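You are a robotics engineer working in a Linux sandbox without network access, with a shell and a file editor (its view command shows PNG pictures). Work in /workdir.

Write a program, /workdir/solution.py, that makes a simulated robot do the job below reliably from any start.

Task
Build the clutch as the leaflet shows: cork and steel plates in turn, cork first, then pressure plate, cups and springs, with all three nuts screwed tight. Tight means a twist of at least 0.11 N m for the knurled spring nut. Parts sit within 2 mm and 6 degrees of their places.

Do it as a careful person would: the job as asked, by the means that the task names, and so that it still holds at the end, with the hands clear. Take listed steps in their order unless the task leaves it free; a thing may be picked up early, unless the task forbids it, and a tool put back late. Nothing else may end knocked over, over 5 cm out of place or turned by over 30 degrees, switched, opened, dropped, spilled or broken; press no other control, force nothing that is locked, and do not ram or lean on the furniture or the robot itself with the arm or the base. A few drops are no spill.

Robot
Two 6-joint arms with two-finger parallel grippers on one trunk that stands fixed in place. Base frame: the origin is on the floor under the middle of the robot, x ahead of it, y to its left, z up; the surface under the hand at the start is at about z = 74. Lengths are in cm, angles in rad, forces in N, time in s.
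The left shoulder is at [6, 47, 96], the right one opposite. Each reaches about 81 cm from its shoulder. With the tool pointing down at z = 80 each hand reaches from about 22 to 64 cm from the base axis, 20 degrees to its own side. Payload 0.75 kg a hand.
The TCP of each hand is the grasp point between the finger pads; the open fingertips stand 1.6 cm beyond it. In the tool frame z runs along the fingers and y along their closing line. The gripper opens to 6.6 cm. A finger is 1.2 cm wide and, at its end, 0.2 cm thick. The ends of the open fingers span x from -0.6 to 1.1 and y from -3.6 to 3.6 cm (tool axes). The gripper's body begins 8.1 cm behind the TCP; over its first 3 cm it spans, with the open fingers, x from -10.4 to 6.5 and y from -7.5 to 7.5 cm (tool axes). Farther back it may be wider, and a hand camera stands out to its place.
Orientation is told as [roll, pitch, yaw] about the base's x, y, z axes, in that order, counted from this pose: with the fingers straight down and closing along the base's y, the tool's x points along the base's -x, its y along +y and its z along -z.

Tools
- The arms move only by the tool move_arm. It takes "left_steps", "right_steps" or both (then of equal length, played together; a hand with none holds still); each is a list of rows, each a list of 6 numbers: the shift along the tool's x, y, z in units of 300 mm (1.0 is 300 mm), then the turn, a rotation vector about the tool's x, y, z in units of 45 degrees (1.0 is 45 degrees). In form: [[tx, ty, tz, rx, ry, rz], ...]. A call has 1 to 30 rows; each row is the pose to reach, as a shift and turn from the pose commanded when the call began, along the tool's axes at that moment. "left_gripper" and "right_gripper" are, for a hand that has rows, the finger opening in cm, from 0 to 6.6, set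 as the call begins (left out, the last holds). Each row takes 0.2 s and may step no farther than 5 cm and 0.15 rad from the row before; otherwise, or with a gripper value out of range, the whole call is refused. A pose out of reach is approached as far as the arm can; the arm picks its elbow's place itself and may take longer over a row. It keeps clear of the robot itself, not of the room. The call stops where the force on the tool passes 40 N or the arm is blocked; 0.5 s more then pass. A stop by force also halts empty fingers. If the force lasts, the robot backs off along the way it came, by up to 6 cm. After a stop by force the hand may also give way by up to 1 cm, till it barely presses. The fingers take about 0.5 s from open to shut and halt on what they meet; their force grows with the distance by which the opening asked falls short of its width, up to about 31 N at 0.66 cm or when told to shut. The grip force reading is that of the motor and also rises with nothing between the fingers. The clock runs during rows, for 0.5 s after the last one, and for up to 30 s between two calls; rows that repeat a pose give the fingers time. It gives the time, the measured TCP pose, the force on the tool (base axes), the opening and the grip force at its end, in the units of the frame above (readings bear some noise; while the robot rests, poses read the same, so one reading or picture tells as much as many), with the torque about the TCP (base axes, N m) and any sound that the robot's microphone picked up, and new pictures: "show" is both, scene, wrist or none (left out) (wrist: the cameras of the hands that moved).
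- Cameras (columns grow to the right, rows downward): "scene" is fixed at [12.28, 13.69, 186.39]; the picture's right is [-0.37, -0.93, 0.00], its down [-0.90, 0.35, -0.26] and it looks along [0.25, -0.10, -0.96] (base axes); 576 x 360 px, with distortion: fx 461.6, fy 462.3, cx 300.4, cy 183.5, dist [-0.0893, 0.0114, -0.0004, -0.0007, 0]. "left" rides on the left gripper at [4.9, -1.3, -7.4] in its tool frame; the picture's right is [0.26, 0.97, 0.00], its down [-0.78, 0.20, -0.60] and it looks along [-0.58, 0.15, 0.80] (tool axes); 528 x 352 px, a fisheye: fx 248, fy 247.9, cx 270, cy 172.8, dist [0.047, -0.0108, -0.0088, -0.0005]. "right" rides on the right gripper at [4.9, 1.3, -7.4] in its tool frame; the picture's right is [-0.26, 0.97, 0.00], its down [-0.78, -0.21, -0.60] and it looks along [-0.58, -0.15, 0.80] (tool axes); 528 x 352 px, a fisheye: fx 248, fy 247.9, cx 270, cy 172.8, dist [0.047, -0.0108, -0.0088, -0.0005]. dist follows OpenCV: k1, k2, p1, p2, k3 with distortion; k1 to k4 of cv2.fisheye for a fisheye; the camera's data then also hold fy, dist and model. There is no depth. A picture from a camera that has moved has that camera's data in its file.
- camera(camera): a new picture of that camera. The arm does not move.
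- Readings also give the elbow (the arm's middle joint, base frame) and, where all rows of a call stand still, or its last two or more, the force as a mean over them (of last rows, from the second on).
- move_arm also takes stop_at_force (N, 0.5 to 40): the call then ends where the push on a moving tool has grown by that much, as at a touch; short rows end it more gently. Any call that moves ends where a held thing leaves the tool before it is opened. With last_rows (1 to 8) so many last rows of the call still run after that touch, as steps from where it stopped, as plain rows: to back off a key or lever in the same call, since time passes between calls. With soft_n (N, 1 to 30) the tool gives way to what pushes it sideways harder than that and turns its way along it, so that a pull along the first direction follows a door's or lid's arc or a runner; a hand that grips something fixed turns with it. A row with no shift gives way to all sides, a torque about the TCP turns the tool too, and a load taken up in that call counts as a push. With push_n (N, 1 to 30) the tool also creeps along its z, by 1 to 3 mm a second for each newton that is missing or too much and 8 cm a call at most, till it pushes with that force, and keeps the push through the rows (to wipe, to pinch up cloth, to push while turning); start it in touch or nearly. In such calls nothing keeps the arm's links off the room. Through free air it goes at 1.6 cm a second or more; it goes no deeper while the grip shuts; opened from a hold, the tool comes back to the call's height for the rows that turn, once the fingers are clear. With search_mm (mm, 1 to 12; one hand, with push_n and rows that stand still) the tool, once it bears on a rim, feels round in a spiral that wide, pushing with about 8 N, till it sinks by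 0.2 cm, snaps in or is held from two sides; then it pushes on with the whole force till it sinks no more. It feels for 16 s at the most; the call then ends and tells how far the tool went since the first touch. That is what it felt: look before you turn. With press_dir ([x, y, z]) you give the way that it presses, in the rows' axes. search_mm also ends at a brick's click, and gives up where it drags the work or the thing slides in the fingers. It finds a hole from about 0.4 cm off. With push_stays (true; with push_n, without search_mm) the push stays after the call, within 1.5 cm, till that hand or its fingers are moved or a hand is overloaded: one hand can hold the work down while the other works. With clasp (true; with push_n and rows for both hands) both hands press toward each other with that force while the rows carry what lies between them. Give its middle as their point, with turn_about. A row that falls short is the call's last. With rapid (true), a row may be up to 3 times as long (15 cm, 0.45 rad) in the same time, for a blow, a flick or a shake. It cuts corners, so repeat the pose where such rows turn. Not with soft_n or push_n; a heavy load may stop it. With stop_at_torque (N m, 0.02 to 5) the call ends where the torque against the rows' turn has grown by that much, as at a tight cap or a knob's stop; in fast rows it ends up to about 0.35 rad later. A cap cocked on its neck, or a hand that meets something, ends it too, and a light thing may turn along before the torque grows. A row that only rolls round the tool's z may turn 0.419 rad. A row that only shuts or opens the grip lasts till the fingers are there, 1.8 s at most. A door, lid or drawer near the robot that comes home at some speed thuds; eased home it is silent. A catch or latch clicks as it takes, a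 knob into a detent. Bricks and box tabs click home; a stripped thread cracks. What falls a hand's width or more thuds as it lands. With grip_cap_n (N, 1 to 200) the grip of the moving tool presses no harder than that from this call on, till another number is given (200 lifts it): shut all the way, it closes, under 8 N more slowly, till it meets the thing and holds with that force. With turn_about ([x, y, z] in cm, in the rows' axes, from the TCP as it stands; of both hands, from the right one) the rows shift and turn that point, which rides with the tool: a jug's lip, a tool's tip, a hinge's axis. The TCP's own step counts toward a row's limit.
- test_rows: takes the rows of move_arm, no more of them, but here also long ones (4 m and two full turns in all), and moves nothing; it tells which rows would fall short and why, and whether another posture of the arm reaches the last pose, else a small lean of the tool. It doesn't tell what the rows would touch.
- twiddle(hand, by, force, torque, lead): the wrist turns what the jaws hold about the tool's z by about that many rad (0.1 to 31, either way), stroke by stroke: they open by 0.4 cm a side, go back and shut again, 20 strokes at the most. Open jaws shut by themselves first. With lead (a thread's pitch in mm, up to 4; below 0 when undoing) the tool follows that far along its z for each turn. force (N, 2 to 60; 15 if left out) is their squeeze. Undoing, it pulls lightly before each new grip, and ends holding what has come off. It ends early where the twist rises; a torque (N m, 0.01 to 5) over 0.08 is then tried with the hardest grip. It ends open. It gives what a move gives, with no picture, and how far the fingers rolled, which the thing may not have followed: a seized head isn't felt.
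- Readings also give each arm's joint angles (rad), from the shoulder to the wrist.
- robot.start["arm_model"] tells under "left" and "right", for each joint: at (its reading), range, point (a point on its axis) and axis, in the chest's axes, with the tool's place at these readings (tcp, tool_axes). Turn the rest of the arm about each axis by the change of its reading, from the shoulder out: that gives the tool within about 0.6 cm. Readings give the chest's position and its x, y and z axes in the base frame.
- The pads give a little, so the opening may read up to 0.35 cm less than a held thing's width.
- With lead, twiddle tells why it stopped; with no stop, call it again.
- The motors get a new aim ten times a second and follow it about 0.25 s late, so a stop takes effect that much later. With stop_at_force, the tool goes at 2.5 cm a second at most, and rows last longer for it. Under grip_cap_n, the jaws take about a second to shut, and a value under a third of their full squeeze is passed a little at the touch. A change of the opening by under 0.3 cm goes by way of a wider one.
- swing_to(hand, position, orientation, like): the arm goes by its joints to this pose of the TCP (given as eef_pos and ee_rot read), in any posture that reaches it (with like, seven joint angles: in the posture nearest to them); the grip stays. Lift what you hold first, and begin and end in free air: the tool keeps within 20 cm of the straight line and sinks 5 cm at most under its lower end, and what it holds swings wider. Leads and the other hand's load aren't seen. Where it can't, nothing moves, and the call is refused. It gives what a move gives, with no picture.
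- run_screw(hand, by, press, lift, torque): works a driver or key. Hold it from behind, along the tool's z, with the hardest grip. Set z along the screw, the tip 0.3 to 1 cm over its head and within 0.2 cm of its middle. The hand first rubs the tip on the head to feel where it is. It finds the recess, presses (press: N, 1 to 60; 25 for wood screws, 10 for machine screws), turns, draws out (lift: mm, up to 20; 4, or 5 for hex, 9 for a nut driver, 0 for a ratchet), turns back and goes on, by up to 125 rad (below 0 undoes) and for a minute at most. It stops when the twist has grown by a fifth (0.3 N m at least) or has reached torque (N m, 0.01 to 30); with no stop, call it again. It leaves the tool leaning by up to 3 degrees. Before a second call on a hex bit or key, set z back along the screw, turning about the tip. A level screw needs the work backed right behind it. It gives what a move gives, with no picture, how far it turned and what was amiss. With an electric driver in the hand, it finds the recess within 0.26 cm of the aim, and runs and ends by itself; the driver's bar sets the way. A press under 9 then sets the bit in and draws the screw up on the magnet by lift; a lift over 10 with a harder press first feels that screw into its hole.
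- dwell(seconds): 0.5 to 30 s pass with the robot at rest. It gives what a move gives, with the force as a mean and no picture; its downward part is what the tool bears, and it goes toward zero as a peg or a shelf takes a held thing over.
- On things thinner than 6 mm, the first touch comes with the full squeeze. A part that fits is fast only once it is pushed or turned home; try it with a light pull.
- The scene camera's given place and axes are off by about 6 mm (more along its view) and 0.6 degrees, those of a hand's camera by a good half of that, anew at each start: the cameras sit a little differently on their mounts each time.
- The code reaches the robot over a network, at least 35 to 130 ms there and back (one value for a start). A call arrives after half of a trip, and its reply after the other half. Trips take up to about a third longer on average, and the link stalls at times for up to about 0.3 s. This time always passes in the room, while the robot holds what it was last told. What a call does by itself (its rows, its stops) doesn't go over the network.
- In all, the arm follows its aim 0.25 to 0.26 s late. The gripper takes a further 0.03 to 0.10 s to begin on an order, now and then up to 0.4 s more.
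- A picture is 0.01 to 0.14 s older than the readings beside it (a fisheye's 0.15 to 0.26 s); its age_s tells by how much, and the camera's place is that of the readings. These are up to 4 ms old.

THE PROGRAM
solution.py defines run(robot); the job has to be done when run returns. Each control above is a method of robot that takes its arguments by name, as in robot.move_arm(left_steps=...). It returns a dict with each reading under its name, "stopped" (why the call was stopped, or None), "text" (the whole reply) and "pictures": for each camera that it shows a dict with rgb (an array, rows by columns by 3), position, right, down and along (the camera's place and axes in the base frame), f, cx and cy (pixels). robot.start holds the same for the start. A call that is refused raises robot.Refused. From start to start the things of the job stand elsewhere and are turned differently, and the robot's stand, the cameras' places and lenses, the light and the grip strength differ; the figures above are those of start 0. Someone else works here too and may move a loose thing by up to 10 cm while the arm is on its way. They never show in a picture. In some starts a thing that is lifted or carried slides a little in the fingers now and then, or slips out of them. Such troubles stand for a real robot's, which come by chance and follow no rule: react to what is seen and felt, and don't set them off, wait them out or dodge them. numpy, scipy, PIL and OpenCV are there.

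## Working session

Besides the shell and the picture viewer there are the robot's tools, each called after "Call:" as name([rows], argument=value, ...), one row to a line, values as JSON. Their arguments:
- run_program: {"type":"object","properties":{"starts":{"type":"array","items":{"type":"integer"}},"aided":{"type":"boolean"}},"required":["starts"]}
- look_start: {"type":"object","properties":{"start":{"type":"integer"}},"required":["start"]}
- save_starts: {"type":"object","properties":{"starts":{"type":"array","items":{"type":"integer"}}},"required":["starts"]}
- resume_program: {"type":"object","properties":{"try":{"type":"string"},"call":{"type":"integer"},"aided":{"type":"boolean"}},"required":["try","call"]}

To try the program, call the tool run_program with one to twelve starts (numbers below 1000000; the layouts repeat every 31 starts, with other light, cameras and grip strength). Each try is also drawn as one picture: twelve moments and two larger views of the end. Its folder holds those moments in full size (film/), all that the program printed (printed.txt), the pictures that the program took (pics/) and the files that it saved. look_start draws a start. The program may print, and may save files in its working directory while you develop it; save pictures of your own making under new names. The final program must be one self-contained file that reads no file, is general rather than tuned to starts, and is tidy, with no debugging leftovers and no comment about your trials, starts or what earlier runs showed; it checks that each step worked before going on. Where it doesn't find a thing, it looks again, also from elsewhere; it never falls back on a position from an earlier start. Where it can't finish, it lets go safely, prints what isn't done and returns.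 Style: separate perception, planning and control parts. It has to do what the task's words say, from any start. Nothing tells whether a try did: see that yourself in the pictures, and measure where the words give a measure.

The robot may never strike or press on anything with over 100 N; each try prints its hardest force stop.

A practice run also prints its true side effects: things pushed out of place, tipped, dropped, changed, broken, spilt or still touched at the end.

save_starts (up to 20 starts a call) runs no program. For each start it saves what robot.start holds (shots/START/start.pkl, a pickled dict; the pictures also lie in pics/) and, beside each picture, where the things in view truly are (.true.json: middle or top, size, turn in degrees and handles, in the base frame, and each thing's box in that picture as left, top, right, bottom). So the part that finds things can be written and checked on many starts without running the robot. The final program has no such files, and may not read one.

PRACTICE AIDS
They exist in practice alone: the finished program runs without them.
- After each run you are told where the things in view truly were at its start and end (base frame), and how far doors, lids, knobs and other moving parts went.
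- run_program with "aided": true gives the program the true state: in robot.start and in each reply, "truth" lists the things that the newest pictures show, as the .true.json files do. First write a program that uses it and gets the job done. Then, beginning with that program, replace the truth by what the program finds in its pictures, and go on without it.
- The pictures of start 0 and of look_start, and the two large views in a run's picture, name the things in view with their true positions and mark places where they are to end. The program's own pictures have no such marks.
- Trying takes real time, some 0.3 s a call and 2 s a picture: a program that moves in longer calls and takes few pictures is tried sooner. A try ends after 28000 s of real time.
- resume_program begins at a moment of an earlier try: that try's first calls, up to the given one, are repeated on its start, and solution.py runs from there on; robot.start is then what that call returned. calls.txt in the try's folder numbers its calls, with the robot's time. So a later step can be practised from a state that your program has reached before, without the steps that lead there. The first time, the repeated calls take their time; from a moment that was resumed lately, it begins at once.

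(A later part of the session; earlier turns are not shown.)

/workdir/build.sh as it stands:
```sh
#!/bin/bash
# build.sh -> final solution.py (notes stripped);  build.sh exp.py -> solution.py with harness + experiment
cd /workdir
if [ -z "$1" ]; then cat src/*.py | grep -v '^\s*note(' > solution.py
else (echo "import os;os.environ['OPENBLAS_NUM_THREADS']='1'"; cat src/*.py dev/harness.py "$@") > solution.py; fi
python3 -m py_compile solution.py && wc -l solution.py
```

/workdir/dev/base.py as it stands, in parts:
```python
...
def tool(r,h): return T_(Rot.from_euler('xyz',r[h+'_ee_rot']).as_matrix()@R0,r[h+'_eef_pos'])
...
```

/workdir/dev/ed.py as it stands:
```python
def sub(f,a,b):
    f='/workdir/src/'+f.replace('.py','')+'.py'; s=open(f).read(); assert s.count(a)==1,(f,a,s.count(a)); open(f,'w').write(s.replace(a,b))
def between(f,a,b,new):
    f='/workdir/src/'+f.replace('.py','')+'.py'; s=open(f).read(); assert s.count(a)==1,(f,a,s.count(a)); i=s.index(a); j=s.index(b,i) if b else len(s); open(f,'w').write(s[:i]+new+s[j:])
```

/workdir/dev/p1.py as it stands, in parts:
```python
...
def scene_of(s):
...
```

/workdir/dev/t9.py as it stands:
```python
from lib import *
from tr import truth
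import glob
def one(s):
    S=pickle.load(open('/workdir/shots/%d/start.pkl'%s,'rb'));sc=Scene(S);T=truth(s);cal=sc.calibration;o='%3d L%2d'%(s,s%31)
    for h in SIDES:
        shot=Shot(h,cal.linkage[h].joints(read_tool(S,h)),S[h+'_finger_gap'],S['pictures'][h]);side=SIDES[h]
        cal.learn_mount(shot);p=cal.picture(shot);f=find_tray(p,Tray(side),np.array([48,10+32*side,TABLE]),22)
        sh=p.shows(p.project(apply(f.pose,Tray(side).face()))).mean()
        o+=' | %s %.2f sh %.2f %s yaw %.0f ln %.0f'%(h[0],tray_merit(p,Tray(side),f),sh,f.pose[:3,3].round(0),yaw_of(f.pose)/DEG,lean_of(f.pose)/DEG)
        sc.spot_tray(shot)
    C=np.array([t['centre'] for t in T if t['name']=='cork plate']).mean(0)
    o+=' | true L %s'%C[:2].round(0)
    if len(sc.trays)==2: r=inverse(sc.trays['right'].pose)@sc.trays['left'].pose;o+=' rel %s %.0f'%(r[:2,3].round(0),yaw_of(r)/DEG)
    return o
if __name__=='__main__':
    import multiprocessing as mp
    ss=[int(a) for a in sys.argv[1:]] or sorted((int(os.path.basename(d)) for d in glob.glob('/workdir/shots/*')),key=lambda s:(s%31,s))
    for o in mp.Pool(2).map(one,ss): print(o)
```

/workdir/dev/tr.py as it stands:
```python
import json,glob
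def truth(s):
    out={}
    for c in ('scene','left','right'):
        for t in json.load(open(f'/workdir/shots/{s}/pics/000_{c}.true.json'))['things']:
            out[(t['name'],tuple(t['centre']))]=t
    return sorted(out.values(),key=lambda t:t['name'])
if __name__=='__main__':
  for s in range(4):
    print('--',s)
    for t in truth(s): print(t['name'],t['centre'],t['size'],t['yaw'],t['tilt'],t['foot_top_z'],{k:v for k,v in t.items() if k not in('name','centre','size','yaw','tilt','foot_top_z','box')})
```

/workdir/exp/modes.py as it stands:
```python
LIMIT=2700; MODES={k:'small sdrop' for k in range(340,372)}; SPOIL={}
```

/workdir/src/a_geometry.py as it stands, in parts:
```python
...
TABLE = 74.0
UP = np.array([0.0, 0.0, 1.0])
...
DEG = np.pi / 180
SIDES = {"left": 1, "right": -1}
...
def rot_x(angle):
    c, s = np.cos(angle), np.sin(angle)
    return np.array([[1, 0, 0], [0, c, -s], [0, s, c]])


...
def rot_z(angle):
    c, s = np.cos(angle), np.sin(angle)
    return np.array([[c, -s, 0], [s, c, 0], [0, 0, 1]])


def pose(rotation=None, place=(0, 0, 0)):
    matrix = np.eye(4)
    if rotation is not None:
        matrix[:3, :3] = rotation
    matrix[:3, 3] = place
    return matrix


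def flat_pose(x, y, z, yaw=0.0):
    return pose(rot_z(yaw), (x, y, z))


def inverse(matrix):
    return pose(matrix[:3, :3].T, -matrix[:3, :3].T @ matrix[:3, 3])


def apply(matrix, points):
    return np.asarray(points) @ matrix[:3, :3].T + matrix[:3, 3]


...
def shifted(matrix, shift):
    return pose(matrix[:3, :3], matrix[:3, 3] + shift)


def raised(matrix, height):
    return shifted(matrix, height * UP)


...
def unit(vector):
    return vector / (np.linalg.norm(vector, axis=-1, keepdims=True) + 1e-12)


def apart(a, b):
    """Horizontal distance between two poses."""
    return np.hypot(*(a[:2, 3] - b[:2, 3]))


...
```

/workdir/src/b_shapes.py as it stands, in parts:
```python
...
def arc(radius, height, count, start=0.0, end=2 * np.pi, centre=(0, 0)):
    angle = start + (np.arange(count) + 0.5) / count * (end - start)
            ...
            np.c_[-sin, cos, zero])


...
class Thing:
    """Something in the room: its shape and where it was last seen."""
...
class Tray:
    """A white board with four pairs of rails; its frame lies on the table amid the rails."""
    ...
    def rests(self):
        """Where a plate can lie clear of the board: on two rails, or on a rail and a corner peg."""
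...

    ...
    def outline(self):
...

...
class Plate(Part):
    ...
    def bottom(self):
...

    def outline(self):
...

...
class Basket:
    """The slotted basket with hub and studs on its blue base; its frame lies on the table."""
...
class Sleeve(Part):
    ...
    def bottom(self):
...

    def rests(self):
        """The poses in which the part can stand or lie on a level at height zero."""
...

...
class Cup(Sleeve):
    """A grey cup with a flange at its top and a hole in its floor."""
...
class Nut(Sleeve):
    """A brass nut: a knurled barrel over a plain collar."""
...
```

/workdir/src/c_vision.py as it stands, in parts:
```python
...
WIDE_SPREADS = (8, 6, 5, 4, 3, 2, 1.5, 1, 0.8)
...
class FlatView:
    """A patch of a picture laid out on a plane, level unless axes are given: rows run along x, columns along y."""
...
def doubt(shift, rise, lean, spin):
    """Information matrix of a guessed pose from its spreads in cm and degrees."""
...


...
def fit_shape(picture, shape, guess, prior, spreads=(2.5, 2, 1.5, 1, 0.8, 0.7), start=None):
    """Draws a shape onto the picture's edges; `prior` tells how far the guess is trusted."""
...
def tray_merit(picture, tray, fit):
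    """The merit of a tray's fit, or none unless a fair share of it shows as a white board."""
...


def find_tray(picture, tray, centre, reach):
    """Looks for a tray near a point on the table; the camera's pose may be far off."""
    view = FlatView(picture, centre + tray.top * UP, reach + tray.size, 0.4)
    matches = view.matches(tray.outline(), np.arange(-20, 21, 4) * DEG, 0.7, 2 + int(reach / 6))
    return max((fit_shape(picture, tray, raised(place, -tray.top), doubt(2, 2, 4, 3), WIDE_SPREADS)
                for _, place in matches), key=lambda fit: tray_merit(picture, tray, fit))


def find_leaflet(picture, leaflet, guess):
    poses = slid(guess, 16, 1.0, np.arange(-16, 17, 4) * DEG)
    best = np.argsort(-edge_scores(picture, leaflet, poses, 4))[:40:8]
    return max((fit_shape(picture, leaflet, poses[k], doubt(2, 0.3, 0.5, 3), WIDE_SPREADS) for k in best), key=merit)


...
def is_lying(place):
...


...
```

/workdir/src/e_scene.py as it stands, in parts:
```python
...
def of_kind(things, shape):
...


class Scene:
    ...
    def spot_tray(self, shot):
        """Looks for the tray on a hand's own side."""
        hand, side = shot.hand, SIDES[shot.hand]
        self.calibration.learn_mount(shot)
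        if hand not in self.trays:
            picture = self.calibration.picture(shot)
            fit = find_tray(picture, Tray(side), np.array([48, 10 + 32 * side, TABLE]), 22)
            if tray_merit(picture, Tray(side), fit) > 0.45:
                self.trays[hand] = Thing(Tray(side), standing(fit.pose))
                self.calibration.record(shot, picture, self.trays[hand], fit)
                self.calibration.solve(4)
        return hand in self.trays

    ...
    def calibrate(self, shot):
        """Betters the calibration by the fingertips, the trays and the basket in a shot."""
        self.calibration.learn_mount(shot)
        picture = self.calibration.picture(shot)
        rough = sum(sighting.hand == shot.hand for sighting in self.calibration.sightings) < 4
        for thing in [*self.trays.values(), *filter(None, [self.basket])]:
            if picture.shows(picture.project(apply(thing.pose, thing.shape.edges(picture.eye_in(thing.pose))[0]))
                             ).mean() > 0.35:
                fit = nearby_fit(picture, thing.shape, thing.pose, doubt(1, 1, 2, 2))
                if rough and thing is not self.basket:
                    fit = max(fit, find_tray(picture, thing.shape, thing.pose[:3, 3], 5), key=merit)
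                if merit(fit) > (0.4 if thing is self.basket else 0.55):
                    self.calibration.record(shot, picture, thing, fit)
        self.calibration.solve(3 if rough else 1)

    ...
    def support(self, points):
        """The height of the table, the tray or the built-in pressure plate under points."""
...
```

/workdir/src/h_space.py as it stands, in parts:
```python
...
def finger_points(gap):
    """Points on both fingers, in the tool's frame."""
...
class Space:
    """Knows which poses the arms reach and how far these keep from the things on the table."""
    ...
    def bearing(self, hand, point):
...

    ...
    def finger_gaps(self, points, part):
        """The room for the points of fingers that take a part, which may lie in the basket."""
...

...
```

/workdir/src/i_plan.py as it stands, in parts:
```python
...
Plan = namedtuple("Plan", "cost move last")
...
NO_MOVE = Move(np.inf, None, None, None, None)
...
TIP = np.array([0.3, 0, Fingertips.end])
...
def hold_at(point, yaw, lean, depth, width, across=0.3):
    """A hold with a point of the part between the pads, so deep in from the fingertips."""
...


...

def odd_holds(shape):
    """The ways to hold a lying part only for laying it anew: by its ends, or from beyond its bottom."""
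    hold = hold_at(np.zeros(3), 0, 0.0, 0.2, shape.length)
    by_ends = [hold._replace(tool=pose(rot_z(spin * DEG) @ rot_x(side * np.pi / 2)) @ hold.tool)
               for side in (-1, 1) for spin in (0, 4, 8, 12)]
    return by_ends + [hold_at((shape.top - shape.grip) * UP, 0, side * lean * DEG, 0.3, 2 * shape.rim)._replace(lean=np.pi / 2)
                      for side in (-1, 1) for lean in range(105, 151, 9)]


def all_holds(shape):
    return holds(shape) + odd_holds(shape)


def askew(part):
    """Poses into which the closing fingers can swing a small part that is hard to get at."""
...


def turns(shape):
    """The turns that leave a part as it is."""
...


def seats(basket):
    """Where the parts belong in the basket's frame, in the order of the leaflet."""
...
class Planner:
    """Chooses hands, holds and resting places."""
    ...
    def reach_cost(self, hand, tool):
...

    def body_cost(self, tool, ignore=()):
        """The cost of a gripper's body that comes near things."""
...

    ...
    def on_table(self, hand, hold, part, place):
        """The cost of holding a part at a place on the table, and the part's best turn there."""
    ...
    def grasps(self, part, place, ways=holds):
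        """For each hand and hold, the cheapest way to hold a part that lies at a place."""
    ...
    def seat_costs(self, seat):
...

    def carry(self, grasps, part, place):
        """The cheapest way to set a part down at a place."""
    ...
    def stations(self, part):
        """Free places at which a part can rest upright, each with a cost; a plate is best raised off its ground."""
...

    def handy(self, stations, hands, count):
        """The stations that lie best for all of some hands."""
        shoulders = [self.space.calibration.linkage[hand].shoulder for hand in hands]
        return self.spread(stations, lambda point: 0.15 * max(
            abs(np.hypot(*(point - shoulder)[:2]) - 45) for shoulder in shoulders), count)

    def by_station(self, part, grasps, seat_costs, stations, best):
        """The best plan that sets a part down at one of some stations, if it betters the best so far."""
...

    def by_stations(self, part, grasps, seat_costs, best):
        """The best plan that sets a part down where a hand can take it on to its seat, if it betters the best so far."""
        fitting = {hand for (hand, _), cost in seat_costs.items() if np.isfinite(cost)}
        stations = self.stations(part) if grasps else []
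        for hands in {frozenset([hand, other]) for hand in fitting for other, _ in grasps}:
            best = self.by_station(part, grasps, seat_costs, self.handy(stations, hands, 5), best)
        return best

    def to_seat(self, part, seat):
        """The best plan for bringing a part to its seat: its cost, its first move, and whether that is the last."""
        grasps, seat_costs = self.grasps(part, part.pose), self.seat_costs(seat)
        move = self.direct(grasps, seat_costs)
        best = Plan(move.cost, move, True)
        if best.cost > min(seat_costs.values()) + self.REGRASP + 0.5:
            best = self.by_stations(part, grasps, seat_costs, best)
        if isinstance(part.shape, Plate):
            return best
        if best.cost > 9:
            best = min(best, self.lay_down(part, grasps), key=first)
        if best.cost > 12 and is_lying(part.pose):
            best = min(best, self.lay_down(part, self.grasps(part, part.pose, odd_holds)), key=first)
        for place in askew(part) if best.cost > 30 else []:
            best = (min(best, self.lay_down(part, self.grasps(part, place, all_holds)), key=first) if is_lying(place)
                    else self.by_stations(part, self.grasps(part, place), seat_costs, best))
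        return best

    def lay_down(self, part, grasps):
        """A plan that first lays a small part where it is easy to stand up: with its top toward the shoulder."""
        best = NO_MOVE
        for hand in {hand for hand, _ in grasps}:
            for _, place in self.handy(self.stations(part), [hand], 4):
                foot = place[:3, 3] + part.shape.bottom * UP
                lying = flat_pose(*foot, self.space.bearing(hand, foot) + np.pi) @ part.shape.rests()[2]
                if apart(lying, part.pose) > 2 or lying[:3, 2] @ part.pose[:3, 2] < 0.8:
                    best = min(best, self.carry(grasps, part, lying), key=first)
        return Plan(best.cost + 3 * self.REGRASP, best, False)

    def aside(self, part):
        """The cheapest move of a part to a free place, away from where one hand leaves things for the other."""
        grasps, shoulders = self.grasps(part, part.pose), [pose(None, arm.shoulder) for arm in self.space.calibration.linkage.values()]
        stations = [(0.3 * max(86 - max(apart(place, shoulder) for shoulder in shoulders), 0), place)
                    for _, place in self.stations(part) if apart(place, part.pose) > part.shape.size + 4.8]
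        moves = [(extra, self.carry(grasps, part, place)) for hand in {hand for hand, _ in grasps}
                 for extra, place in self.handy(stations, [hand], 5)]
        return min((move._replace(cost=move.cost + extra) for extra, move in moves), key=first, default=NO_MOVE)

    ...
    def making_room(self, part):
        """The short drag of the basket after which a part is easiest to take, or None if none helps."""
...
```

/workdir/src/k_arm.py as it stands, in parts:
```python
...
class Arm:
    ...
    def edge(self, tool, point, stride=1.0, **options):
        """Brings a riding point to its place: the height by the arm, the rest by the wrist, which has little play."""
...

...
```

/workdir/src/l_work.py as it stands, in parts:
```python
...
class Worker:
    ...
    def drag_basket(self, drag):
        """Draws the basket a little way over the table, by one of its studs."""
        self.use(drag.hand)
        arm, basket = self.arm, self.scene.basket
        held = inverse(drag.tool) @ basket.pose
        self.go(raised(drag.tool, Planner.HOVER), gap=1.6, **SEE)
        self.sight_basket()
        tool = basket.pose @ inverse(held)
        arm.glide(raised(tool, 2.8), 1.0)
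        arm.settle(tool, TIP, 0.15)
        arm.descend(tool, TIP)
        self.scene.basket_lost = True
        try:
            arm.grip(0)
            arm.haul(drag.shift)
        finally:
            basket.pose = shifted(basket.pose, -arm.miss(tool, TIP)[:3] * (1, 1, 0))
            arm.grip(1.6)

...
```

View /workdir/shots/345/pics/000_left.png

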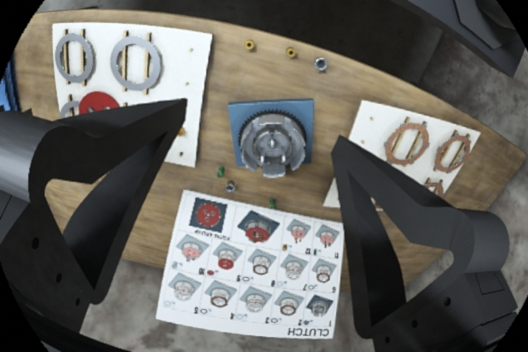

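```bash
cd /workdir/dev; cat > e40.py <<'EOF'
from ed import *
between('c_vision.py','def find_tray(','def find_leaflet(','''def find_tray(picture, tray, centre, reach):
    """The fit of a tray near a point on the table, or None if none shows there; the camera's pose may be far off."""
    view = FlatView(picture, centre + tray.top * UP, reach + tray.size, 0.4)
    matches = view.matches(tray.outline(), np.arange(-20, 21, 4) * DEG, 0.7, 2 + int(reach / 5))
    fits = [fit_shape(picture, tray, raised(place, -tray.top), doubt(2, 2, 4, 3), WIDE_SPREADS)
            for _, place in matches if apart(place, pose(None, centre)) < reach + 8]
    return max((fit for fit in fits if tray_merit(picture, tray, fit) > 0.45), key=merit, default=None)


''')
sub('e_scene.py',"            if tray_merit(picture, Tray(side), fit) > 0.45:\n","            if fit:\n")
sub('e_scene.py',"fit = max(fit, find_tray(picture, thing.shape, thing.pose[:3, 3], 5), key=merit)","fit = max(fit, find_tray(picture, thing.shape, thing.pose[:3, 3], 5) or fit, key=merit)")
sub('l_work.py',"        held = inverse(drag.tool) @ basket.pose\n","        held, self.planner.attempt = inverse(drag.tool) @ basket.pose, drag.tool\n")
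EOF
cat ed.py; python3 e40.py; grep -n 'Fit = ' ../src/*.py; grep -n -A3 'def apart' ../src/a_geometry.py; sed -n '/^def find_tray/,+12p' ../src/c_vision.py; head -20 lib.py | cut -c1-200
```

```text
def sub(f,a,b):
    f='/workdir/src/'+f.replace('.py','')+'.py'; s=open(f).read(); assert s.count(a)==1,(f,a,s.count(a)); open(f,'w').write(s.replace(a,b))
def between(f,a,b,new):
    f='/workdir/src/'+f.replace('.py','')+'.py'; s=open(f).read(); assert s.count(a)==1,(f,a,s.count(a)); i=s.index(a); j=s.index(b,i) if b else len(s); open(f,'w').write(s[:i]+new+s[j:])
../src/c_vision.py:5:Fit = namedtuple("Fit", "pose information support count")
132:def apart(a, b):
133-    """Horizontal distance between two poses."""
134-    return np.hypot(*(a[:2, 3] - b[:2, 3]))
135-
def find_tray(picture, tray, centre, reach):
    """The fit of a tray near a point on the table, or None if none shows there; the camera's pose may be far off."""
    view = FlatView(picture, centre + tray.top * UP, reach + tray.size, 0.4)
    matches = view.matches(tray.outline(), np.arange(-20, 21, 4) * DEG, 0.7, 2 + int(reach / 5))
    fits = [fit_shape(picture, tray, raised(place, -tray.top), doubt(2, 2, 4, 3), WIDE_SPREADS)
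            for _, place in matches if apart(place, pose(None, centre)) < reach + 8]
    return max((fit for fit in fits if tray_merit(picture, tray, fit) > 0.45), key=merit, default=None)


def find_leaflet(picture, leaflet, guess):
    poses = slid(guess, 16, 1.0, np.arange(-16, 17, 4) * DEG)
    best = np.argsort(-edge_scores(picture, leaflet, poses, 4))[:40:8]
    return max((fit_shape(picture, leaflet, poses[k], doubt(2, 0.3, 0.5, 3), WIDE_SPREADS) for k in best), key=merit)
import os,glob,pickle,json,sys
os.environ['OPENBLAS_NUM_THREADS']='1'
for f in sorted(glob.glob('/workdir/src/*.py')): exec(compile(open(f).read(),f,'exec'))
from mont import load,grid,save,up
np.set_printoptions(suppress=True,linewidth=200,precision=2)
def read_cam(d):
    u,_,v=np.linalg.svd(np.c_[d['right'],d['down'],d['along']]);return pose(u@v,d['position'])
def overlay(pic,items,k=3,crop=None,mask=False,gamma=1):
    im=(255*(np.clip(pic.colour,0,255)/255)**gamma).astype(np.uint8)
    if mask: im[pic.free==0]=im[pic.free==0]//2+np.array([0,0,100],np.uint8)
    im=up(im,k).copy();U=[]
    for it,col in zip(items,[(0,255,0),(255,0,255),(0,255,255),(255,255,0)]*9):
        P,D,s=it[0].edges(pic.eye_in(it[1]));u=pic.project(apply(it[1],P[s]));u=u[pic.shows(u)];U.append(u)
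        for a in u: cv2.circle(im,tuple(int(v) for v in ((a+.5)*k-.5)*4),3,col,-1,cv2.LINE_AA,2)
    if crop:
        u=np.concatenate(U);c=((u.min(0)+u.max(0))/2 if len(u) else np.array([264,100]))
        x0=int(np.clip(c[0]-crop[0]/2,0,528-crop[0]));y0=int(np.clip(c[1]-crop[1]/2,0,352-crop[1]))
        im=im[y0*k:(y0+crop[1])*k,x0*k:(x0+crop[0])*k]
    return np.ascontiguousarray(im)
def label(im,t):
```

```bash
cd /workdir/dev; cat > e41.py <<'EOF'
from ed import *
between('i_plan.py','def odd_holds(','def all_holds(','''def odd_holds(shape):
    """The ways to hold a lying or upturned part only for laying it anew: by its ends, or from beyond its bottom."""
    hold = hold_at(np.zeros(3), 0, 0.0, 0.2, shape.length)
    by_ends = [hold._replace(tool=pose(rot_z(spin * DEG) @ rot_x(side * np.pi / 2)) @ hold.tool)
               for side in (-1, 1) for spin in (0, 4, 8, 12)]
    pinches = [(shape.top - shape.grip, shape.rim, lean) for lean in range(105, 151, 9)]
    pinches += [(shape.bottom + 0.8, shape.radius, lean) for lean in (128, 136)]
    return by_ends + [hold_at(height * UP, 0, side * lean * DEG, 0.3, 2 * radius)._replace(lean=np.pi / 2)
                      for side in (-1, 1) for height, radius, lean in pinches]


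''')
sub('i_plan.py','''    def handy(self, stations, hands, count):
        """The stations that lie best for all of some hands."""''','''    def handy(self, stations, hands, count, distance=45):
        """The stations that lie best for all of some hands: at about a distance from their shoulders."""''')
sub('i_plan.py',"[:2]) - 45) for shoulder","[:2]) - distance) for shoulder")
sub('i_plan.py','''        for hands in {frozenset([hand, other]) for hand in fitting for other, _ in grasps}:
            best = self.by_station(part, grasps, seat_costs, self.handy(stations, hands, 5), best)
''','''        for hands in {frozenset([hand, other]) for hand in fitting for other, _ in grasps}:
            near, far = self.handy(stations, hands, 5), self.handy(stations, hands, 3 * is_lying(part.pose), 56)
            best = self.by_station(part, grasps, seat_costs, near + far, best)
''')
between('i_plan.py','        if best.cost > 9:','    def aside(','''        if best.cost > 9:
            best = self.lay_down(part, grasps, seat_costs, best)
        if best.cost > 14 and part.pose[2, 2] < 0.7:
            best = self.lay_down(part, self.grasps(part, part.pose, odd_holds), seat_costs, best)
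        for place in askew(part) if best.cost > 30 else []:
            best = (self.lay_down(part, self.grasps(part, place, all_holds), seat_costs, best) if is_lying(place)
                    else self.by_stations(part, self.grasps(part, place), seat_costs, best))
        return best

    def lay_down(self, part, grasps, seat_costs, best):
        """The plan that first lays a small part where it is easy to stand up, if it betters the best so far.

        That is with its top toward the shoulder; an upturned part can at first only be tipped the other way.
        """
        move, swing = NO_MOVE, np.pi * (part.shape.reversible or part.pose[2, 2] > -0.7)
        for hand in {hand for hand, _ in grasps}:
            for _, place in self.handy(self.stations(part), [hand], 4):
                foot = place[:3, 3] + part.shape.bottom * UP
                lying = flat_pose(*foot, self.space.bearing(hand, foot) + swing) @ part.shape.rests()[2]
                if apart(lying, part.pose) > 2 or lying[:3, 2] @ part.pose[:3, 2] < 0.8:
                    move = min(move, self.carry(grasps, part, lying), key=first)
        if move.cost + 2 * self.REGRASP >= best.cost:
            return best
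        onward = self.by_stations(part, self.grasps(part, move.place), seat_costs, Plan(15, NO_MOVE, False))
        return min(best, Plan(move.cost + self.REGRASP + onward.cost, move, False), key=first)

''')
EOF
python3 e41.py; cat > p4.py <<'EOF'
from p1 import *
sc=scene_of(0);pl=Planner(sc,Space(sc));S=seats(Basket())
sc.parts=[]
sc.basket.shape.mounted+=[Thing(s.shape,s.pose) for s in S[:8]]
def go(part,seat):
    o='';t=time.process_time();sc.parts=[part]
    for k in range(6):
        p=pl.to_seat(part,seat)
        if not np.isfinite(p.cost): o+=' NONE';break
        o+=' %s%.0f:%.1f'%(p.move.hand[0],p.move.hold.lean/DEG,p.cost)
        if p.last: break
        part.pose=p.move.place;o+='>%s'%part.pose[:2,3].round(0)
    return o+' cpu %.0f'%(time.process_time()-t)
for off in (-6,0,6):
  for h in SIDES: sc.calibration.errors[h][4]=off*DEG
  for sh,seat in ((Nut(),S[14]),(Cup(),S[8])):
    foot=np.array([31.6,10,TABLE-.06]);P=flat_pose(*foot,pl.space.bearing('left',foot)+np.pi)@sh.rests()[2]
    print(off,sh.name,'lying',go(Thing(sh,P),seat),flush=True)
    for xy in ((39,14),(58,20)): print(off,sh.name,'upturned',go(Thing(sh,flat_pose(*xy,TABLE)@sh.rests()[1]),seat),flush=True)
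EOF
python3 p4.py 2>&1 | grep -v mount
```

```text
-6 nut lying  l58:7.2>[37. -5.] l12:0.4 cpu 3
-6 nut upturned  NONE cpu 1
-6 nut upturned  NONE cpu 1
-6 spring cup lying  l-54:4.6>[47. 28.] l12:0.3 cpu 6
-6 spring cup upturned  NONE cpu 1
-6 spring cup upturned  NONE cpu 1
0 nut lying  l58:7.3>[37. -5.] l12:0.4 cpu 3
0 nut upturned  NONE cpu 1
0 nut upturned  NONE cpu 1
0 spring cup lying  l-54:4.7>[47. 28.] l12:0.3 cpu 6
0 spring cup upturned  NONE cpu 1
0 spring cup upturned  NONE cpu 1
6 nut lying  l58:7.4>[37. -5.] l12:0.4 cpu 3
6 nut upturned  NONE cpu 1
6 nut upturned  NONE cpu 1
6 spring cup lying  l-54:4.8>[47. 28.] l12:0.3 cpu 3
6 spring cup upturned  NONE cpu 1
6 spring cup upturned  NONE cpu 1
```

```bash
cd /workdir/dev; cat > p5.py <<'EOF'
from p1 import *
sc=scene_of(0);pl=Planner(sc,Space(sc));S=seats(Basket())
sc.parts=[p for p in sc.parts if isinstance(p.shape,(CorkPlate,SteelPlate,Nut))]
sc.basket.shape.mounted+=[Thing(s.shape,s.pose) for s in S[:8]]
sh=Nut();foot=np.array([31.6,10,TABLE-.06]);P=flat_pose(*foot,pl.space.bearing('left',foot)+np.pi)@sh.rests()[2];part=Thing(sh,P);sc.parts.append(part)
g=pl.grasps(part,P);st=pl.stations(part)
for D in (45,56):
    print(D,[(tuple(p[:3,3].round(0)),round(pl.carry(g,part,p).cost,1)) for _,p in pl.handy(st,['left'],6,D)])
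import collections
C=collections.defaultdict(list);t=time.process_time()
for _,p in st[::3]: C[int(np.hypot(*(p[:3,3]-sc.calibration.linkage['left'].shoulder)[:2])/5)*5].append(pl.carry({k:m for k,m in g.items() if k[0]=='left'},part,p).cost)
for k in sorted(C): print(k,len(C[k]),np.isfinite(C[k]).mean().round(2),np.min(C[k]).round(1))
print(len(st),time.process_time()-t)
sh=Cup();part=Thing(sh,flat_pose(39,14,TABLE)@sh.rests()[1]);sc.parts[-1]=part
g=pl.grasps(part,part.pose,odd_holds);print(part.pose,[(k,m.cost) for k,m in g.items()])
for h in odd_holds(sh)[14:16]: print(h.tool, pl.on_table('left',h,part,part.pose))
EOF
python3 p5.py 2>&1 | grep -v mount | sed 's/np.float64//g'
```

```text
45 [(((31.0), (10.0), (75.0)), inf), (((47.0), (28.0), (76.0)), (7.0)), (((34.0), (13.0), (75.0)), inf), (((28.0), (7.0), (75.0)), inf), (((37.0), (16.0), (75.0)), inf), (((47.0), (40.0), (76.0)), inf)]
56 [(((40.0), (4.0), (75.0)), inf), (((56.0), (27.0), (76.0)), inf), (((34.0), (4.0), (75.0)), inf), (((37.0), (-5.0), (76.0)), (4.9)), (((28.0), (1.0), (75.0)), inf), (((37.0), (7.0), (75.0)), inf)]
35 1 0.0 inf
40 4 0.0 inf
45 2 0.0 inf
50 4 0.0 inf
55 1 0.0 inf
65 2 0.0 inf
75 1 0.0 inf
80 1 0.0 inf
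46 0.6287683290000001
[[ 1.  0.  0. 39.]
 [ 0. -1. -0. 14.]
 [ 0.  0. -1. 75.]
 [ 0.  0.  0.  1.]] [(('left', 14), (0.7159604863830655)), (('left', 15), (0.6780594486388865)), (('left', 23), (0.5413995868958498)), (('right', 14), (0.8647669560061508)), (('right', 15), (0.7398190356827599)), (('right', 23), (0.8704870233460269))]
[[ 0.62  0.   -0.79  0.84]
 [ 0.    1.    0.   -0.  ]
 [ 0.79  0.    0.62 -1.24]
 [ 0.    0.    0.    1.  ]] ((0.2447215883445965), array([[-0.71, -0.71,  0.  , 39.  ],
       [-0.71,  0.71, -0.  , 14.  ],
       [ 0.  , -0.  , -1.  , 75.  ],
       [ 0.  ,  0.  ,  0.  ,  1.  ]]))
[[ 0.72  0.   -0.69  0.69]
 [ 0.    1.    0.   -0.  ]
 [ 0.69  0.    0.72 -1.34]
 [ 0.    0.    0.    1.  ]] ((0.20682055060041749), array([[-0.71, -0.71,  0.  , 39.  ],
       [-0.71,  0.71, -0.  , 14.  ],
       [ 0.  , -0.  , -1.  , 75.  ],
       [ 0.  ,  0.  ,  0.  ,  1.  ]]))
```

```bash
cd /workdir/dev; cat > e42.py <<'EOF'
from ed import *
sub('i_plan.py','''    def handy(self, stations, hands, count, distance=45):
        """The stations that lie best for all of some hands: at about a distance from their shoulders."""''','''    def handy(self, stations, hands, count):
        """The stations that lie best for all of some hands."""''')
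sub('i_plan.py',"[:2]) - distance) for shoulder","[:2]) - 45) for shoulder")
between('i_plan.py','    def by_stations(','    def to_seat(','''    def by_stations(self, part, grasps, seat_costs, best):
        """The best plan that sets a part down where a hand can take it on to its seat, if it betters the best so far.

        A hand that stands a part up leans far, and may have room for that only over a tray's edge.
        """
        fitting = {hand for (hand, _), cost in seat_costs.items() if np.isfinite(cost)}
        stations = self.stations(part) if grasps else []
        for hands in {frozenset([hand, other]) for hand in fitting for other, _ in grasps}:
            best = self.by_station(part, grasps, seat_costs, self.handy(stations, hands, 5), best)
        if is_lying(part.pose) and best.cost > 8:
            edges = [(cost, place) for cost, place in stations
                     if self.scene.support(place[:3, 3] + arc(4.5, 0, 8)[0]).min() < self.scene.support(place[:3, 3])]
            best = self.by_station(part, grasps, seat_costs, edges, best)
        return best

''')
EOF
python3 e42.py; cat >> p5.py <<'EOF'
for hand in SIDES:
  for _,place in pl.handy(pl.stations(part),[hand],4):
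    foot=place[:3,3]+sh.bottom*UP;L=flat_pose(*foot,pl.space.bearing(hand,foot))@sh.rests()[2]
    print(hand,foot,[(k,round(pl.on_table(hand,m.hold,part,L)[0],1)) for k,m in g.items() if k[0]==hand])
for m in g.values():
    T=[L@t@m.hold.tool for t in turns(sh)];T=min(T,key=lambda T:T[2,2]);print(m.hand,T[2,2],pl.reach_cost(hand,T),pl.body_cost(T,[part]),pl.space.finger_gaps(apply(T,finger_points(2.3)),part).min())
EOF
python3 p5.py 2>&1 | grep -v mount | sed 's/np.float64//g' | tail -14
```

```text
Traceback (most recent call last):
  File "/workdir/dev/p5.py", line 8, in <module>
    print(D,[(tuple(p[:3,3].round(0)),round(pl.carry(g,part,p).cost,1)) for _,p in pl.handy(st,['left'],6,D)])
                                                                                   ~~~~~~~~^^^^^^^^^^^^^^^^^
TypeError: Planner.handy() takes 4 positional arguments but 5 were given
```

```bash
cd /workdir/dev; sed -i '7,13d' p5.py; sed -i '6a t=time.process_time();p=pl.to_seat(part,S[14]);print(p.cost,p.move.place[:3,3],time.process_time()-t)' p5.py; python3 p5.py 2>&1 | grep -v mount | sed 's/np.float64//g' | sed -n '1p;21,60p'
```

```text
7.296927063372778 [36.85 -5.16 76.2 ] 1.4737624640000002
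left [46.85 27.55 75.4 ] [(('left', 14), inf), (('left', 15), inf), (('left', 23), inf)]
left [34.4  12.93 74.  ] [(('left', 14), inf), (('left', 15), inf), (('left', 23), inf)]
left [28.22  7.11 74.  ] [(('left', 14), inf), (('left', 15), inf), (('left', 23), inf)]
right [ 42.39 -20.33  75.4 ] [(('right', 14), inf), (('right', 15), inf), (('right', 23), inf)]
right [ 48.38 -20.52  75.4 ] [(('right', 14), inf), (('right', 15), inf), (('right', 23), inf)]
right [36.85 -5.16 75.4 ] [(('right', 14), inf), (('right', 15), inf), (('right', 23), inf)]
right [28.03  1.11 74.  ] [(('right', 14), inf), (('right', 15), inf), (('right', 23), inf)]
left -0.697182717528069 inf inf 0.3636048739371063
left -0.5906254948958617 inf inf 0.355048495516499
left -0.5906254948958617 inf inf 0.3147012054966325
right -0.697182717528069 inf inf 0.3636048739371063
right -0.5906254948958617 inf inf 0.355048495516499
right -0.5906254948958617 inf inf 0.3147012054966325
```

```bash
cd /workdir/dev; cat > e43.py <<'EOF'
from ed import *
sub('i_plan.py','''        That is with its top toward the shoulder; an upturned part can at first only be tipped the other way.
        """
        move, swing = NO_MOVE, np.pi * (part.shape.reversible or part.pose[2, 2] > -0.7)
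        for hand in {hand for hand, _ in grasps}:
            for _, place in self.handy(self.stations(part), [hand], 4):
''','''        That is with its top toward the shoulder; an upturned part is at first tipped whichever way it can be.
        """
        move, swings = NO_MOVE, np.arange(8) * np.pi / 4 if part.pose[2, 2] < -0.7 else [np.pi]
        for hand in {hand for hand, _ in grasps}:
            for (_, place), swing in itertools.product(self.handy(self.stations(part), [hand], 4), swings):
''')
sub('i_plan.py',"(shape.bottom + 0.8, shape.radius, lean) for lean in (128, 136)]","(shape.bottom + 0.7, shape.radius, lean) for lean in (124, 130, 136)]")
EOF
python3 e43.py; sed -i 's/for off in (-6,0,6)/for off in (0,)/' p4.py; python3 p4.py 2>&1 | grep -v mount; (SMALL=1 python3 p1.py $(seq 0 15) > /tmp/pa.txt 2>&1 &  SMALL=1 python3 p1.py $(seq 16 30) > /tmp/pb.txt 2>&1; wait); cat /tmp/pa.txt /tmp/pb.txt | grep -v mount | sed -E 's/ \[[lr] [^]]*\]//g' | cut -c1-260
```

```text
0 nut lying  l58:7.3>[37. -5.] l12:0.4 cpu 2
0 nut upturned  l90:7.2>[50. 39.] l48:2.3 cpu 5
0 nut upturned  l90:9.2>[50. 39.] l48:2.3 cpu 4
0 spring cup lying  l-54:4.7>[47. 28.] l12:0.3 cpu 4
0 spring cup upturned  l90:5.6>[50. 39.] l36:1.0 cpu 4
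0 spring cup upturned  l90:7.9>[47. 28.] l36:1.0 cpu 3
0 [50.5  8.6] cpu 7 cu l12:0.3 | cu l0:0.0 | cu l12:0.3 | sp l12:0.3 | sp l0:0.0 | sp l12:0.3 | nu ~r58:7.1>l12:0.4 | nu  | nu 
1 [51.7 13. ] cpu 5 cu l12:0.3 | cu l0:0.0 | cu l0:0.1 | sp l12:0.3 | sp l0:0.0 | sp l12:0.4 | nu l30:0.9 | nu  | nu 
2 [42.3  9.1] cpu 5 cu l0:0.0 | cu l0:0.0 | cu l12:0.4 | sp l0:0.0 | sp l0:0.0 | sp l12:0.3 | nu l12:0.5 | nu  | nu 
3 [52.   2.9] cpu 6 cu l22:0.6 | cu l12:0.3 | cu l30:1.0 | sp l22:0.6 | sp l12:0.3 | sp l22:0.6 | nu l30:0.8 | nu  | nu 
4 [47.  24.1] cpu 5 cu l0:0.0 | cu l12:0.4 | cu l12:0.5 | sp l0:0.0 | sp l12:0.3 | sp l22:2.0 | nu l0:0.0 | nu  | nu 
5 [44.9  9.3] cpu 11 cu l0:0.0 | cu l0:0.0 | cu ~l0:6.5>~l-54:4.1>l0:0.0 | sp l0:0.0 | sp l0:0.0 | sp r30:0.8 | nu l12:0.7 | nu  | nu 
6 [46.5 19. ] cpu 6 cu l0:0.0 | cu l0:0.0 | cu l0:0.3 | sp l0:0.0 | sp l0:0.0 | sp ~l66:5.4>l0:0.0 | nu l0:0.0 | nu  | nu 
7 [48.84 14.76] cpu 17 cu l0:0.0 | cu l-36:1.8 | cu D[-4.   1.1]l12l36:1.2 | sp l0:0.1 | sp l30:0.9 | sp r48:3.5>l30:0.8 | nu ~l-54:11.6>l0:0.0 | nu  | nu 
8 [52.8  3.3] cpu 4 cu l22:0.6 | cu l12:0.4 | cu r30:0.9 | sp l22:0.6 | sp l12:0.5 | sp l22:0.7 | nu l30:0.7 | nu  | nu 
9 [51.2 24.5] cpu 6 cu l0:0.0 | cu l0:0.0 | cu l0:0.0 | sp l0:0.0 | sp l12:0.5 | sp ~l48:3.0 | nu l0:0.0 | nu  | nu 
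10 [ 47.6 -10.2] cpu 5 cu r0:0.0 | cu r0:0.0 | cu r0:0.0 | sp r0:0.0 | sp r0:0.0 | sp l42:1.2 | nu r0:0.0 | nu  | nu 
11 [46.8 19.3] cpu 4 cu l0:0.0 | cu l0:0.0 | cu l0:0.1 | sp l0:0.0 | sp l0:0.0 | sp l12:0.3 | nu l0:0.0 | nu  | nu 
12 [47.3 18.4] cpu 5 cu l0:0.0 | cu l0:0.0 | cu l0:0.0 | sp l0:0.0 | sp l0:0.0 | sp l0:0.0 | nu l0:0.0 | nu  | nu 
13 [42.3  9.2] cpu 6 cu l0:0.0 | cu l0:0.2 | cu l12:0.4 | sp l0:0.0 | sp l22:0.6 | sp r22:0.5 | nu r36:1.0 | nu  | nu 
14 [58.6 13.5] cpu 7 cu l22:0.5 | cu l12:0.3 | cu l-22:0.7 | sp l22:0.5 | sp l12:0.3 | sp l36:1.1 | nu r0:2.6>l22:0.6 | nu  | nu 
15 [44.4  4. ] cpu 5 cu l0:0.0 | cu l0:0.1 | cu l-12:0.4 | sp l0:0.0 | sp l12:0.3 | sp r22:0.5 | nu l12:0.4 | nu  | nu 
16 [47.95 16.05] cpu 13 cu l0:0.1 | cu l0:0.0 | cu l0:0.0 | sp l0:0.2 | sp l0:0.0 | sp D[-3.6  2.1]l0l36:1.2 | nu l0:0.0 | nu  | nu 
17 [55.4 -0.5] cpu 5 cu ~l36:1.4 | cu l30:0.9 | cu l48:2.9 | sp l36:1.0 | sp l30:0.7 | sp r22:0.6 | nu r42:1.4 | nu  | nu 
18 [51.5 24. ] cpu 7 cu l0:0.0 | cu l0:0.0 | cu l0:0.2 | sp l0:0.0 | sp l0:0.0 | sp r30:2.2>l0:0.0 | nu l0:0.0 | nu  | nu 
19 [45.3 -1.1] cpu 6 cu l22:0.6 | cu l12:0.3 | cu r22:0.6 | sp r12:0.4 | sp r30:0.9 | sp l22:2.0 | nu l22:0.5 | nu  | nu 
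20 [38.   4.2] cpu 5 cu l0:0.0 | cu l22:0.8 | cu r30:1.0 | sp l0:0.0 | sp r22:0.5 | sp r22:0.5 | nu r12:0.4 | nu  | nu 
21 [55.  28.9] cpu 7 cu l0:0.0 | cu l0:0.0 | cu l0:0.0 | sp l0:0.0 | sp l-22:0.9 | sp  | nu l0:0.0 | nu ~l0:13.5>~l58:6.3>l0:0.0 | nu 
22 [38.4 12.9] cpu 5 cu l0:0.0 | cu l0:0.0 | cu l12:0.3 | sp l12:0.3 | sp l22:0.5 | sp  | nu l0:0.1 | nu r30:1.0 | nu 
23 [52.6 15.2] cpu 4 cu l0:0.2 | cu l0:0.0 | cu l0:0.0 | sp l12:0.3 | sp l0:0.0 | sp l22:0.6 | nu l-30:1.9 | nu  | nu 
24 [50.7 17.8] cpu 9 cu l0:0.0 | cu l0:0.0 | cu l0:0.1 | sp l0:0.0 | sp l0:0.0 | sp r30:2.3>l0:0.0 | nu r30:2.4>l0:0.0 | nu  | nu 
25 [53.8 24.4] cpu 9 cu l0:0.0 | cu l0:0.0 | cu l0:1.2 | sp l0:0.0 | sp l0:0.0 | sp ~l-90:11.2>~l-58:4.4>l0:0.0 | nu l12:0.4 | nu  | nu 
26 [45.9 20.2] cpu 8 cu l0:0.0 | cu l0:0.0 | cu l12:0.4 | sp l0:0.1 | sp  | sp  | nu l0:0.0 | nu l0:0.0 | nu r30:2.4>l0:0.0
27 [53.9  3.5] cpu 12 cu l30:0.7 | cu l22:0.5 | cu ~l54:6.9>r30:0.7 | sp l30:0.7 | sp l22:0.5 | sp l22:0.7 | nu l30:0.8 | nu  | nu 
28 [39.7 19.8] cpu 6 cu l0:0.0 | cu l0:0.0 | cu l0:0.0 | sp l0:0.0 | sp l0:0.0 | sp l12:0.3 | nu l22:0.7 | nu  | nu 
29 [54.9  3.9] cpu 6 cu l30:0.8 | cu l22:0.5 | cu r30:0.8 | sp l30:0.7 | sp l22:0.5 | sp l-30:0.9 | nu l30:0.8 | nu  | nu 
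30 [50.4 13.2] cpu 11 cu l0:0.1 | cu l0:0.0 | cu l0:0.0 | sp l12:0.5 | sp l36:1.1 | sp ~l66:5.3>l0:0.0 | nu r0:2.2>l0:0.2 | nu  | nu 
```

```bash
cd /workdir/dev; grep -E 'MAKE ROOM|haul|basket \[' ../runs/029_start69/notes.txt ../runs/029_start215/notes.txt | grep -v 'in basket' | cut -d: -f2- | cut -c1-140; cat > p6.py <<'EOF'
from p1 import *
L=int(sys.argv[1])
sc=scene_of(L);pl=Planner(sc,Space(sc));S=seats(Basket());k=10 if L==7 else 13
sc.parts=[p for p in sc.parts if isinstance(p.shape,Sleeve) and (L==7 or not isinstance(p.shape,Cup))]
sc.basket.shape.mounted+=[Thing(s.shape,s.pose) for s in S[:k]]
c=of_kind(sc.parts,S[k].shape);part=max(c,key=lambda p:pl.to_seat(p,S[k]).cost)
for p in c:
    if p is not part: sc.parts.remove(p)
home=sc.basket.pose;d=pl.making_room(part);print(part.pose[:3,3],home[:3,3],d.shift,'closing.shift',d.tool[:3,1]@unit(d.shift), 'offside',np.cross(apply(d.tool,TIP)-home[:3,3],unit(d.shift))[2])
for f,a,t in itertools.product((.7,.9),(-15,0,15),(-12,12)):
    s=f*rot_z(a*DEG)@d.shift;sc.basket.pose=shifted(home,s)@pose(rot_z(t*DEG));sc.basket_dragged=s
    p=pl.to_seat(part,S[k]);e=None if np.isfinite(p.cost) else pl.making_room(part)
    print(f,a,t,'%.1f'%p.cost,e and (e.hand,e.shift),flush=True)
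EOF
(python3 p6.py 7 > /tmp/pa.txt 2>&1 & python3 p6.py 16 > /tmp/pb.txt 2>&1; wait); cat /tmp/pa.txt /tmp/pb.txt | grep -v mount
```

```text
[6] basket [53.2  13.52 74.04] yaw 27.0 lean 0.3 0.47686916868232637
[307] MAKE ROOM ('left', array([-3.96,  1.06,  0.  ]))
[313] haul 0.00 of 0.00 [0. 0. 0.] -0.05702053573995496 [2.9, -2.0, 0.5] 0.56
[314] haul 0.72 of 1.50 [-0.63  0.44  0.03] -0.05702053573995496 [22.7, -6.1, -5.5] 0.57
[315] haul 2.08 of 3.00 [-1.85  1.14  0.06] -0.05702053573995496 [22.5, -5.3, -6.6] 0.57
[316] haul 3.36 of 4.50 [-3.03  1.69  0.11] -0.05702053573995496 [23.0, -3.8, -6.5] 0.57
[317] haul 4.27 of 5.24 [-3.91  1.89  0.14] -0.05702053573995496 [23.5, -4.9, -6.0] 0.57
[321] basket [50.13 15.19 74.09] yaw 38.6 lean 0.3 0.4614085808734026
[549] basket [50.16 15.12 73.69] yaw 38.3 lean 0.4 0.5276903405491551
[6] basket [55.37  4.8  74.05] yaw -78.9 lean 0.8 0.5022417704323239
[333] MAKE ROOM None
[66.   9.4 75. ] [52.8 13.7 74. ] [-3.96  1.06  0.  ] closing.shift -0.2588190451024578 offside 0.4386936676253642
0.7 -15 -12 3.8 None
0.7 -15 12 3.4 None
0.7 0 -12 2.3 None
0.7 0 12 2.3 None
0.7 15 -12 1.3 None
0.7 15 12 1.3 None
0.9 -15 -12 1.3 None
0.9 -15 12 1.3 None
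0.9 0 -12 1.3 None
0.9 0 12 1.3 None
0.9 15 -12 1.3 None
0.9 15 12 1.3 None
[63.7  6.5 75.5] [51.5 14.  74. ] [-3.55  2.05  0.  ] closing.shift -0.8660254037842275 offside -2.109999999999484
0.7 -15 -12 1.8 None
0.7 -15 12 1.8 None
0.7 0 -12 1.4 None
0.7 0 12 1.4 None
0.7 15 -12 1.4 None
0.7 15 12 1.4 None
0.9 -15 -12 1.2 None
0.9 -15 12 1.2 None
0.9 0 -12 1.2 None
0.9 0 12 1.2 None
0.9 15 -12 1.2 None
0.9 15 12 1.2 None
```

```bash
cd /workdir; echo 'LIMIT=5600; MODES={}; SPOIL={}' > exp/modes.py; cd dev; sed -i 's/f=find_tray(p,Tray(side),np.array(\[48,10+32\*side,TABLE\]),22)/f=find_tray(p,Tray(side),np.array([48,10+32*side,TABLE]),22)\n        if not f: o+=" | NONE";continue/' t9.py; python3 t9.py 2>&1 | grep -v mount | awk '/NONE/ || /^345/' ; cd ..; ./build.sh exp/f2.py; df -h /workdir | tail -1
```

```text
345 L 4 | l 0.60 sh 0.53 [46. 59. 74.] yaw 6 ln 2 | r 0.68 sh 0.76 [ 45. -10.  74.] yaw -0 ln 1 | true L [46. 59.] rel [ 1. 68.] 6
3386 solution.py
/dev/vda        252G  2.7G   79G   4% /
```

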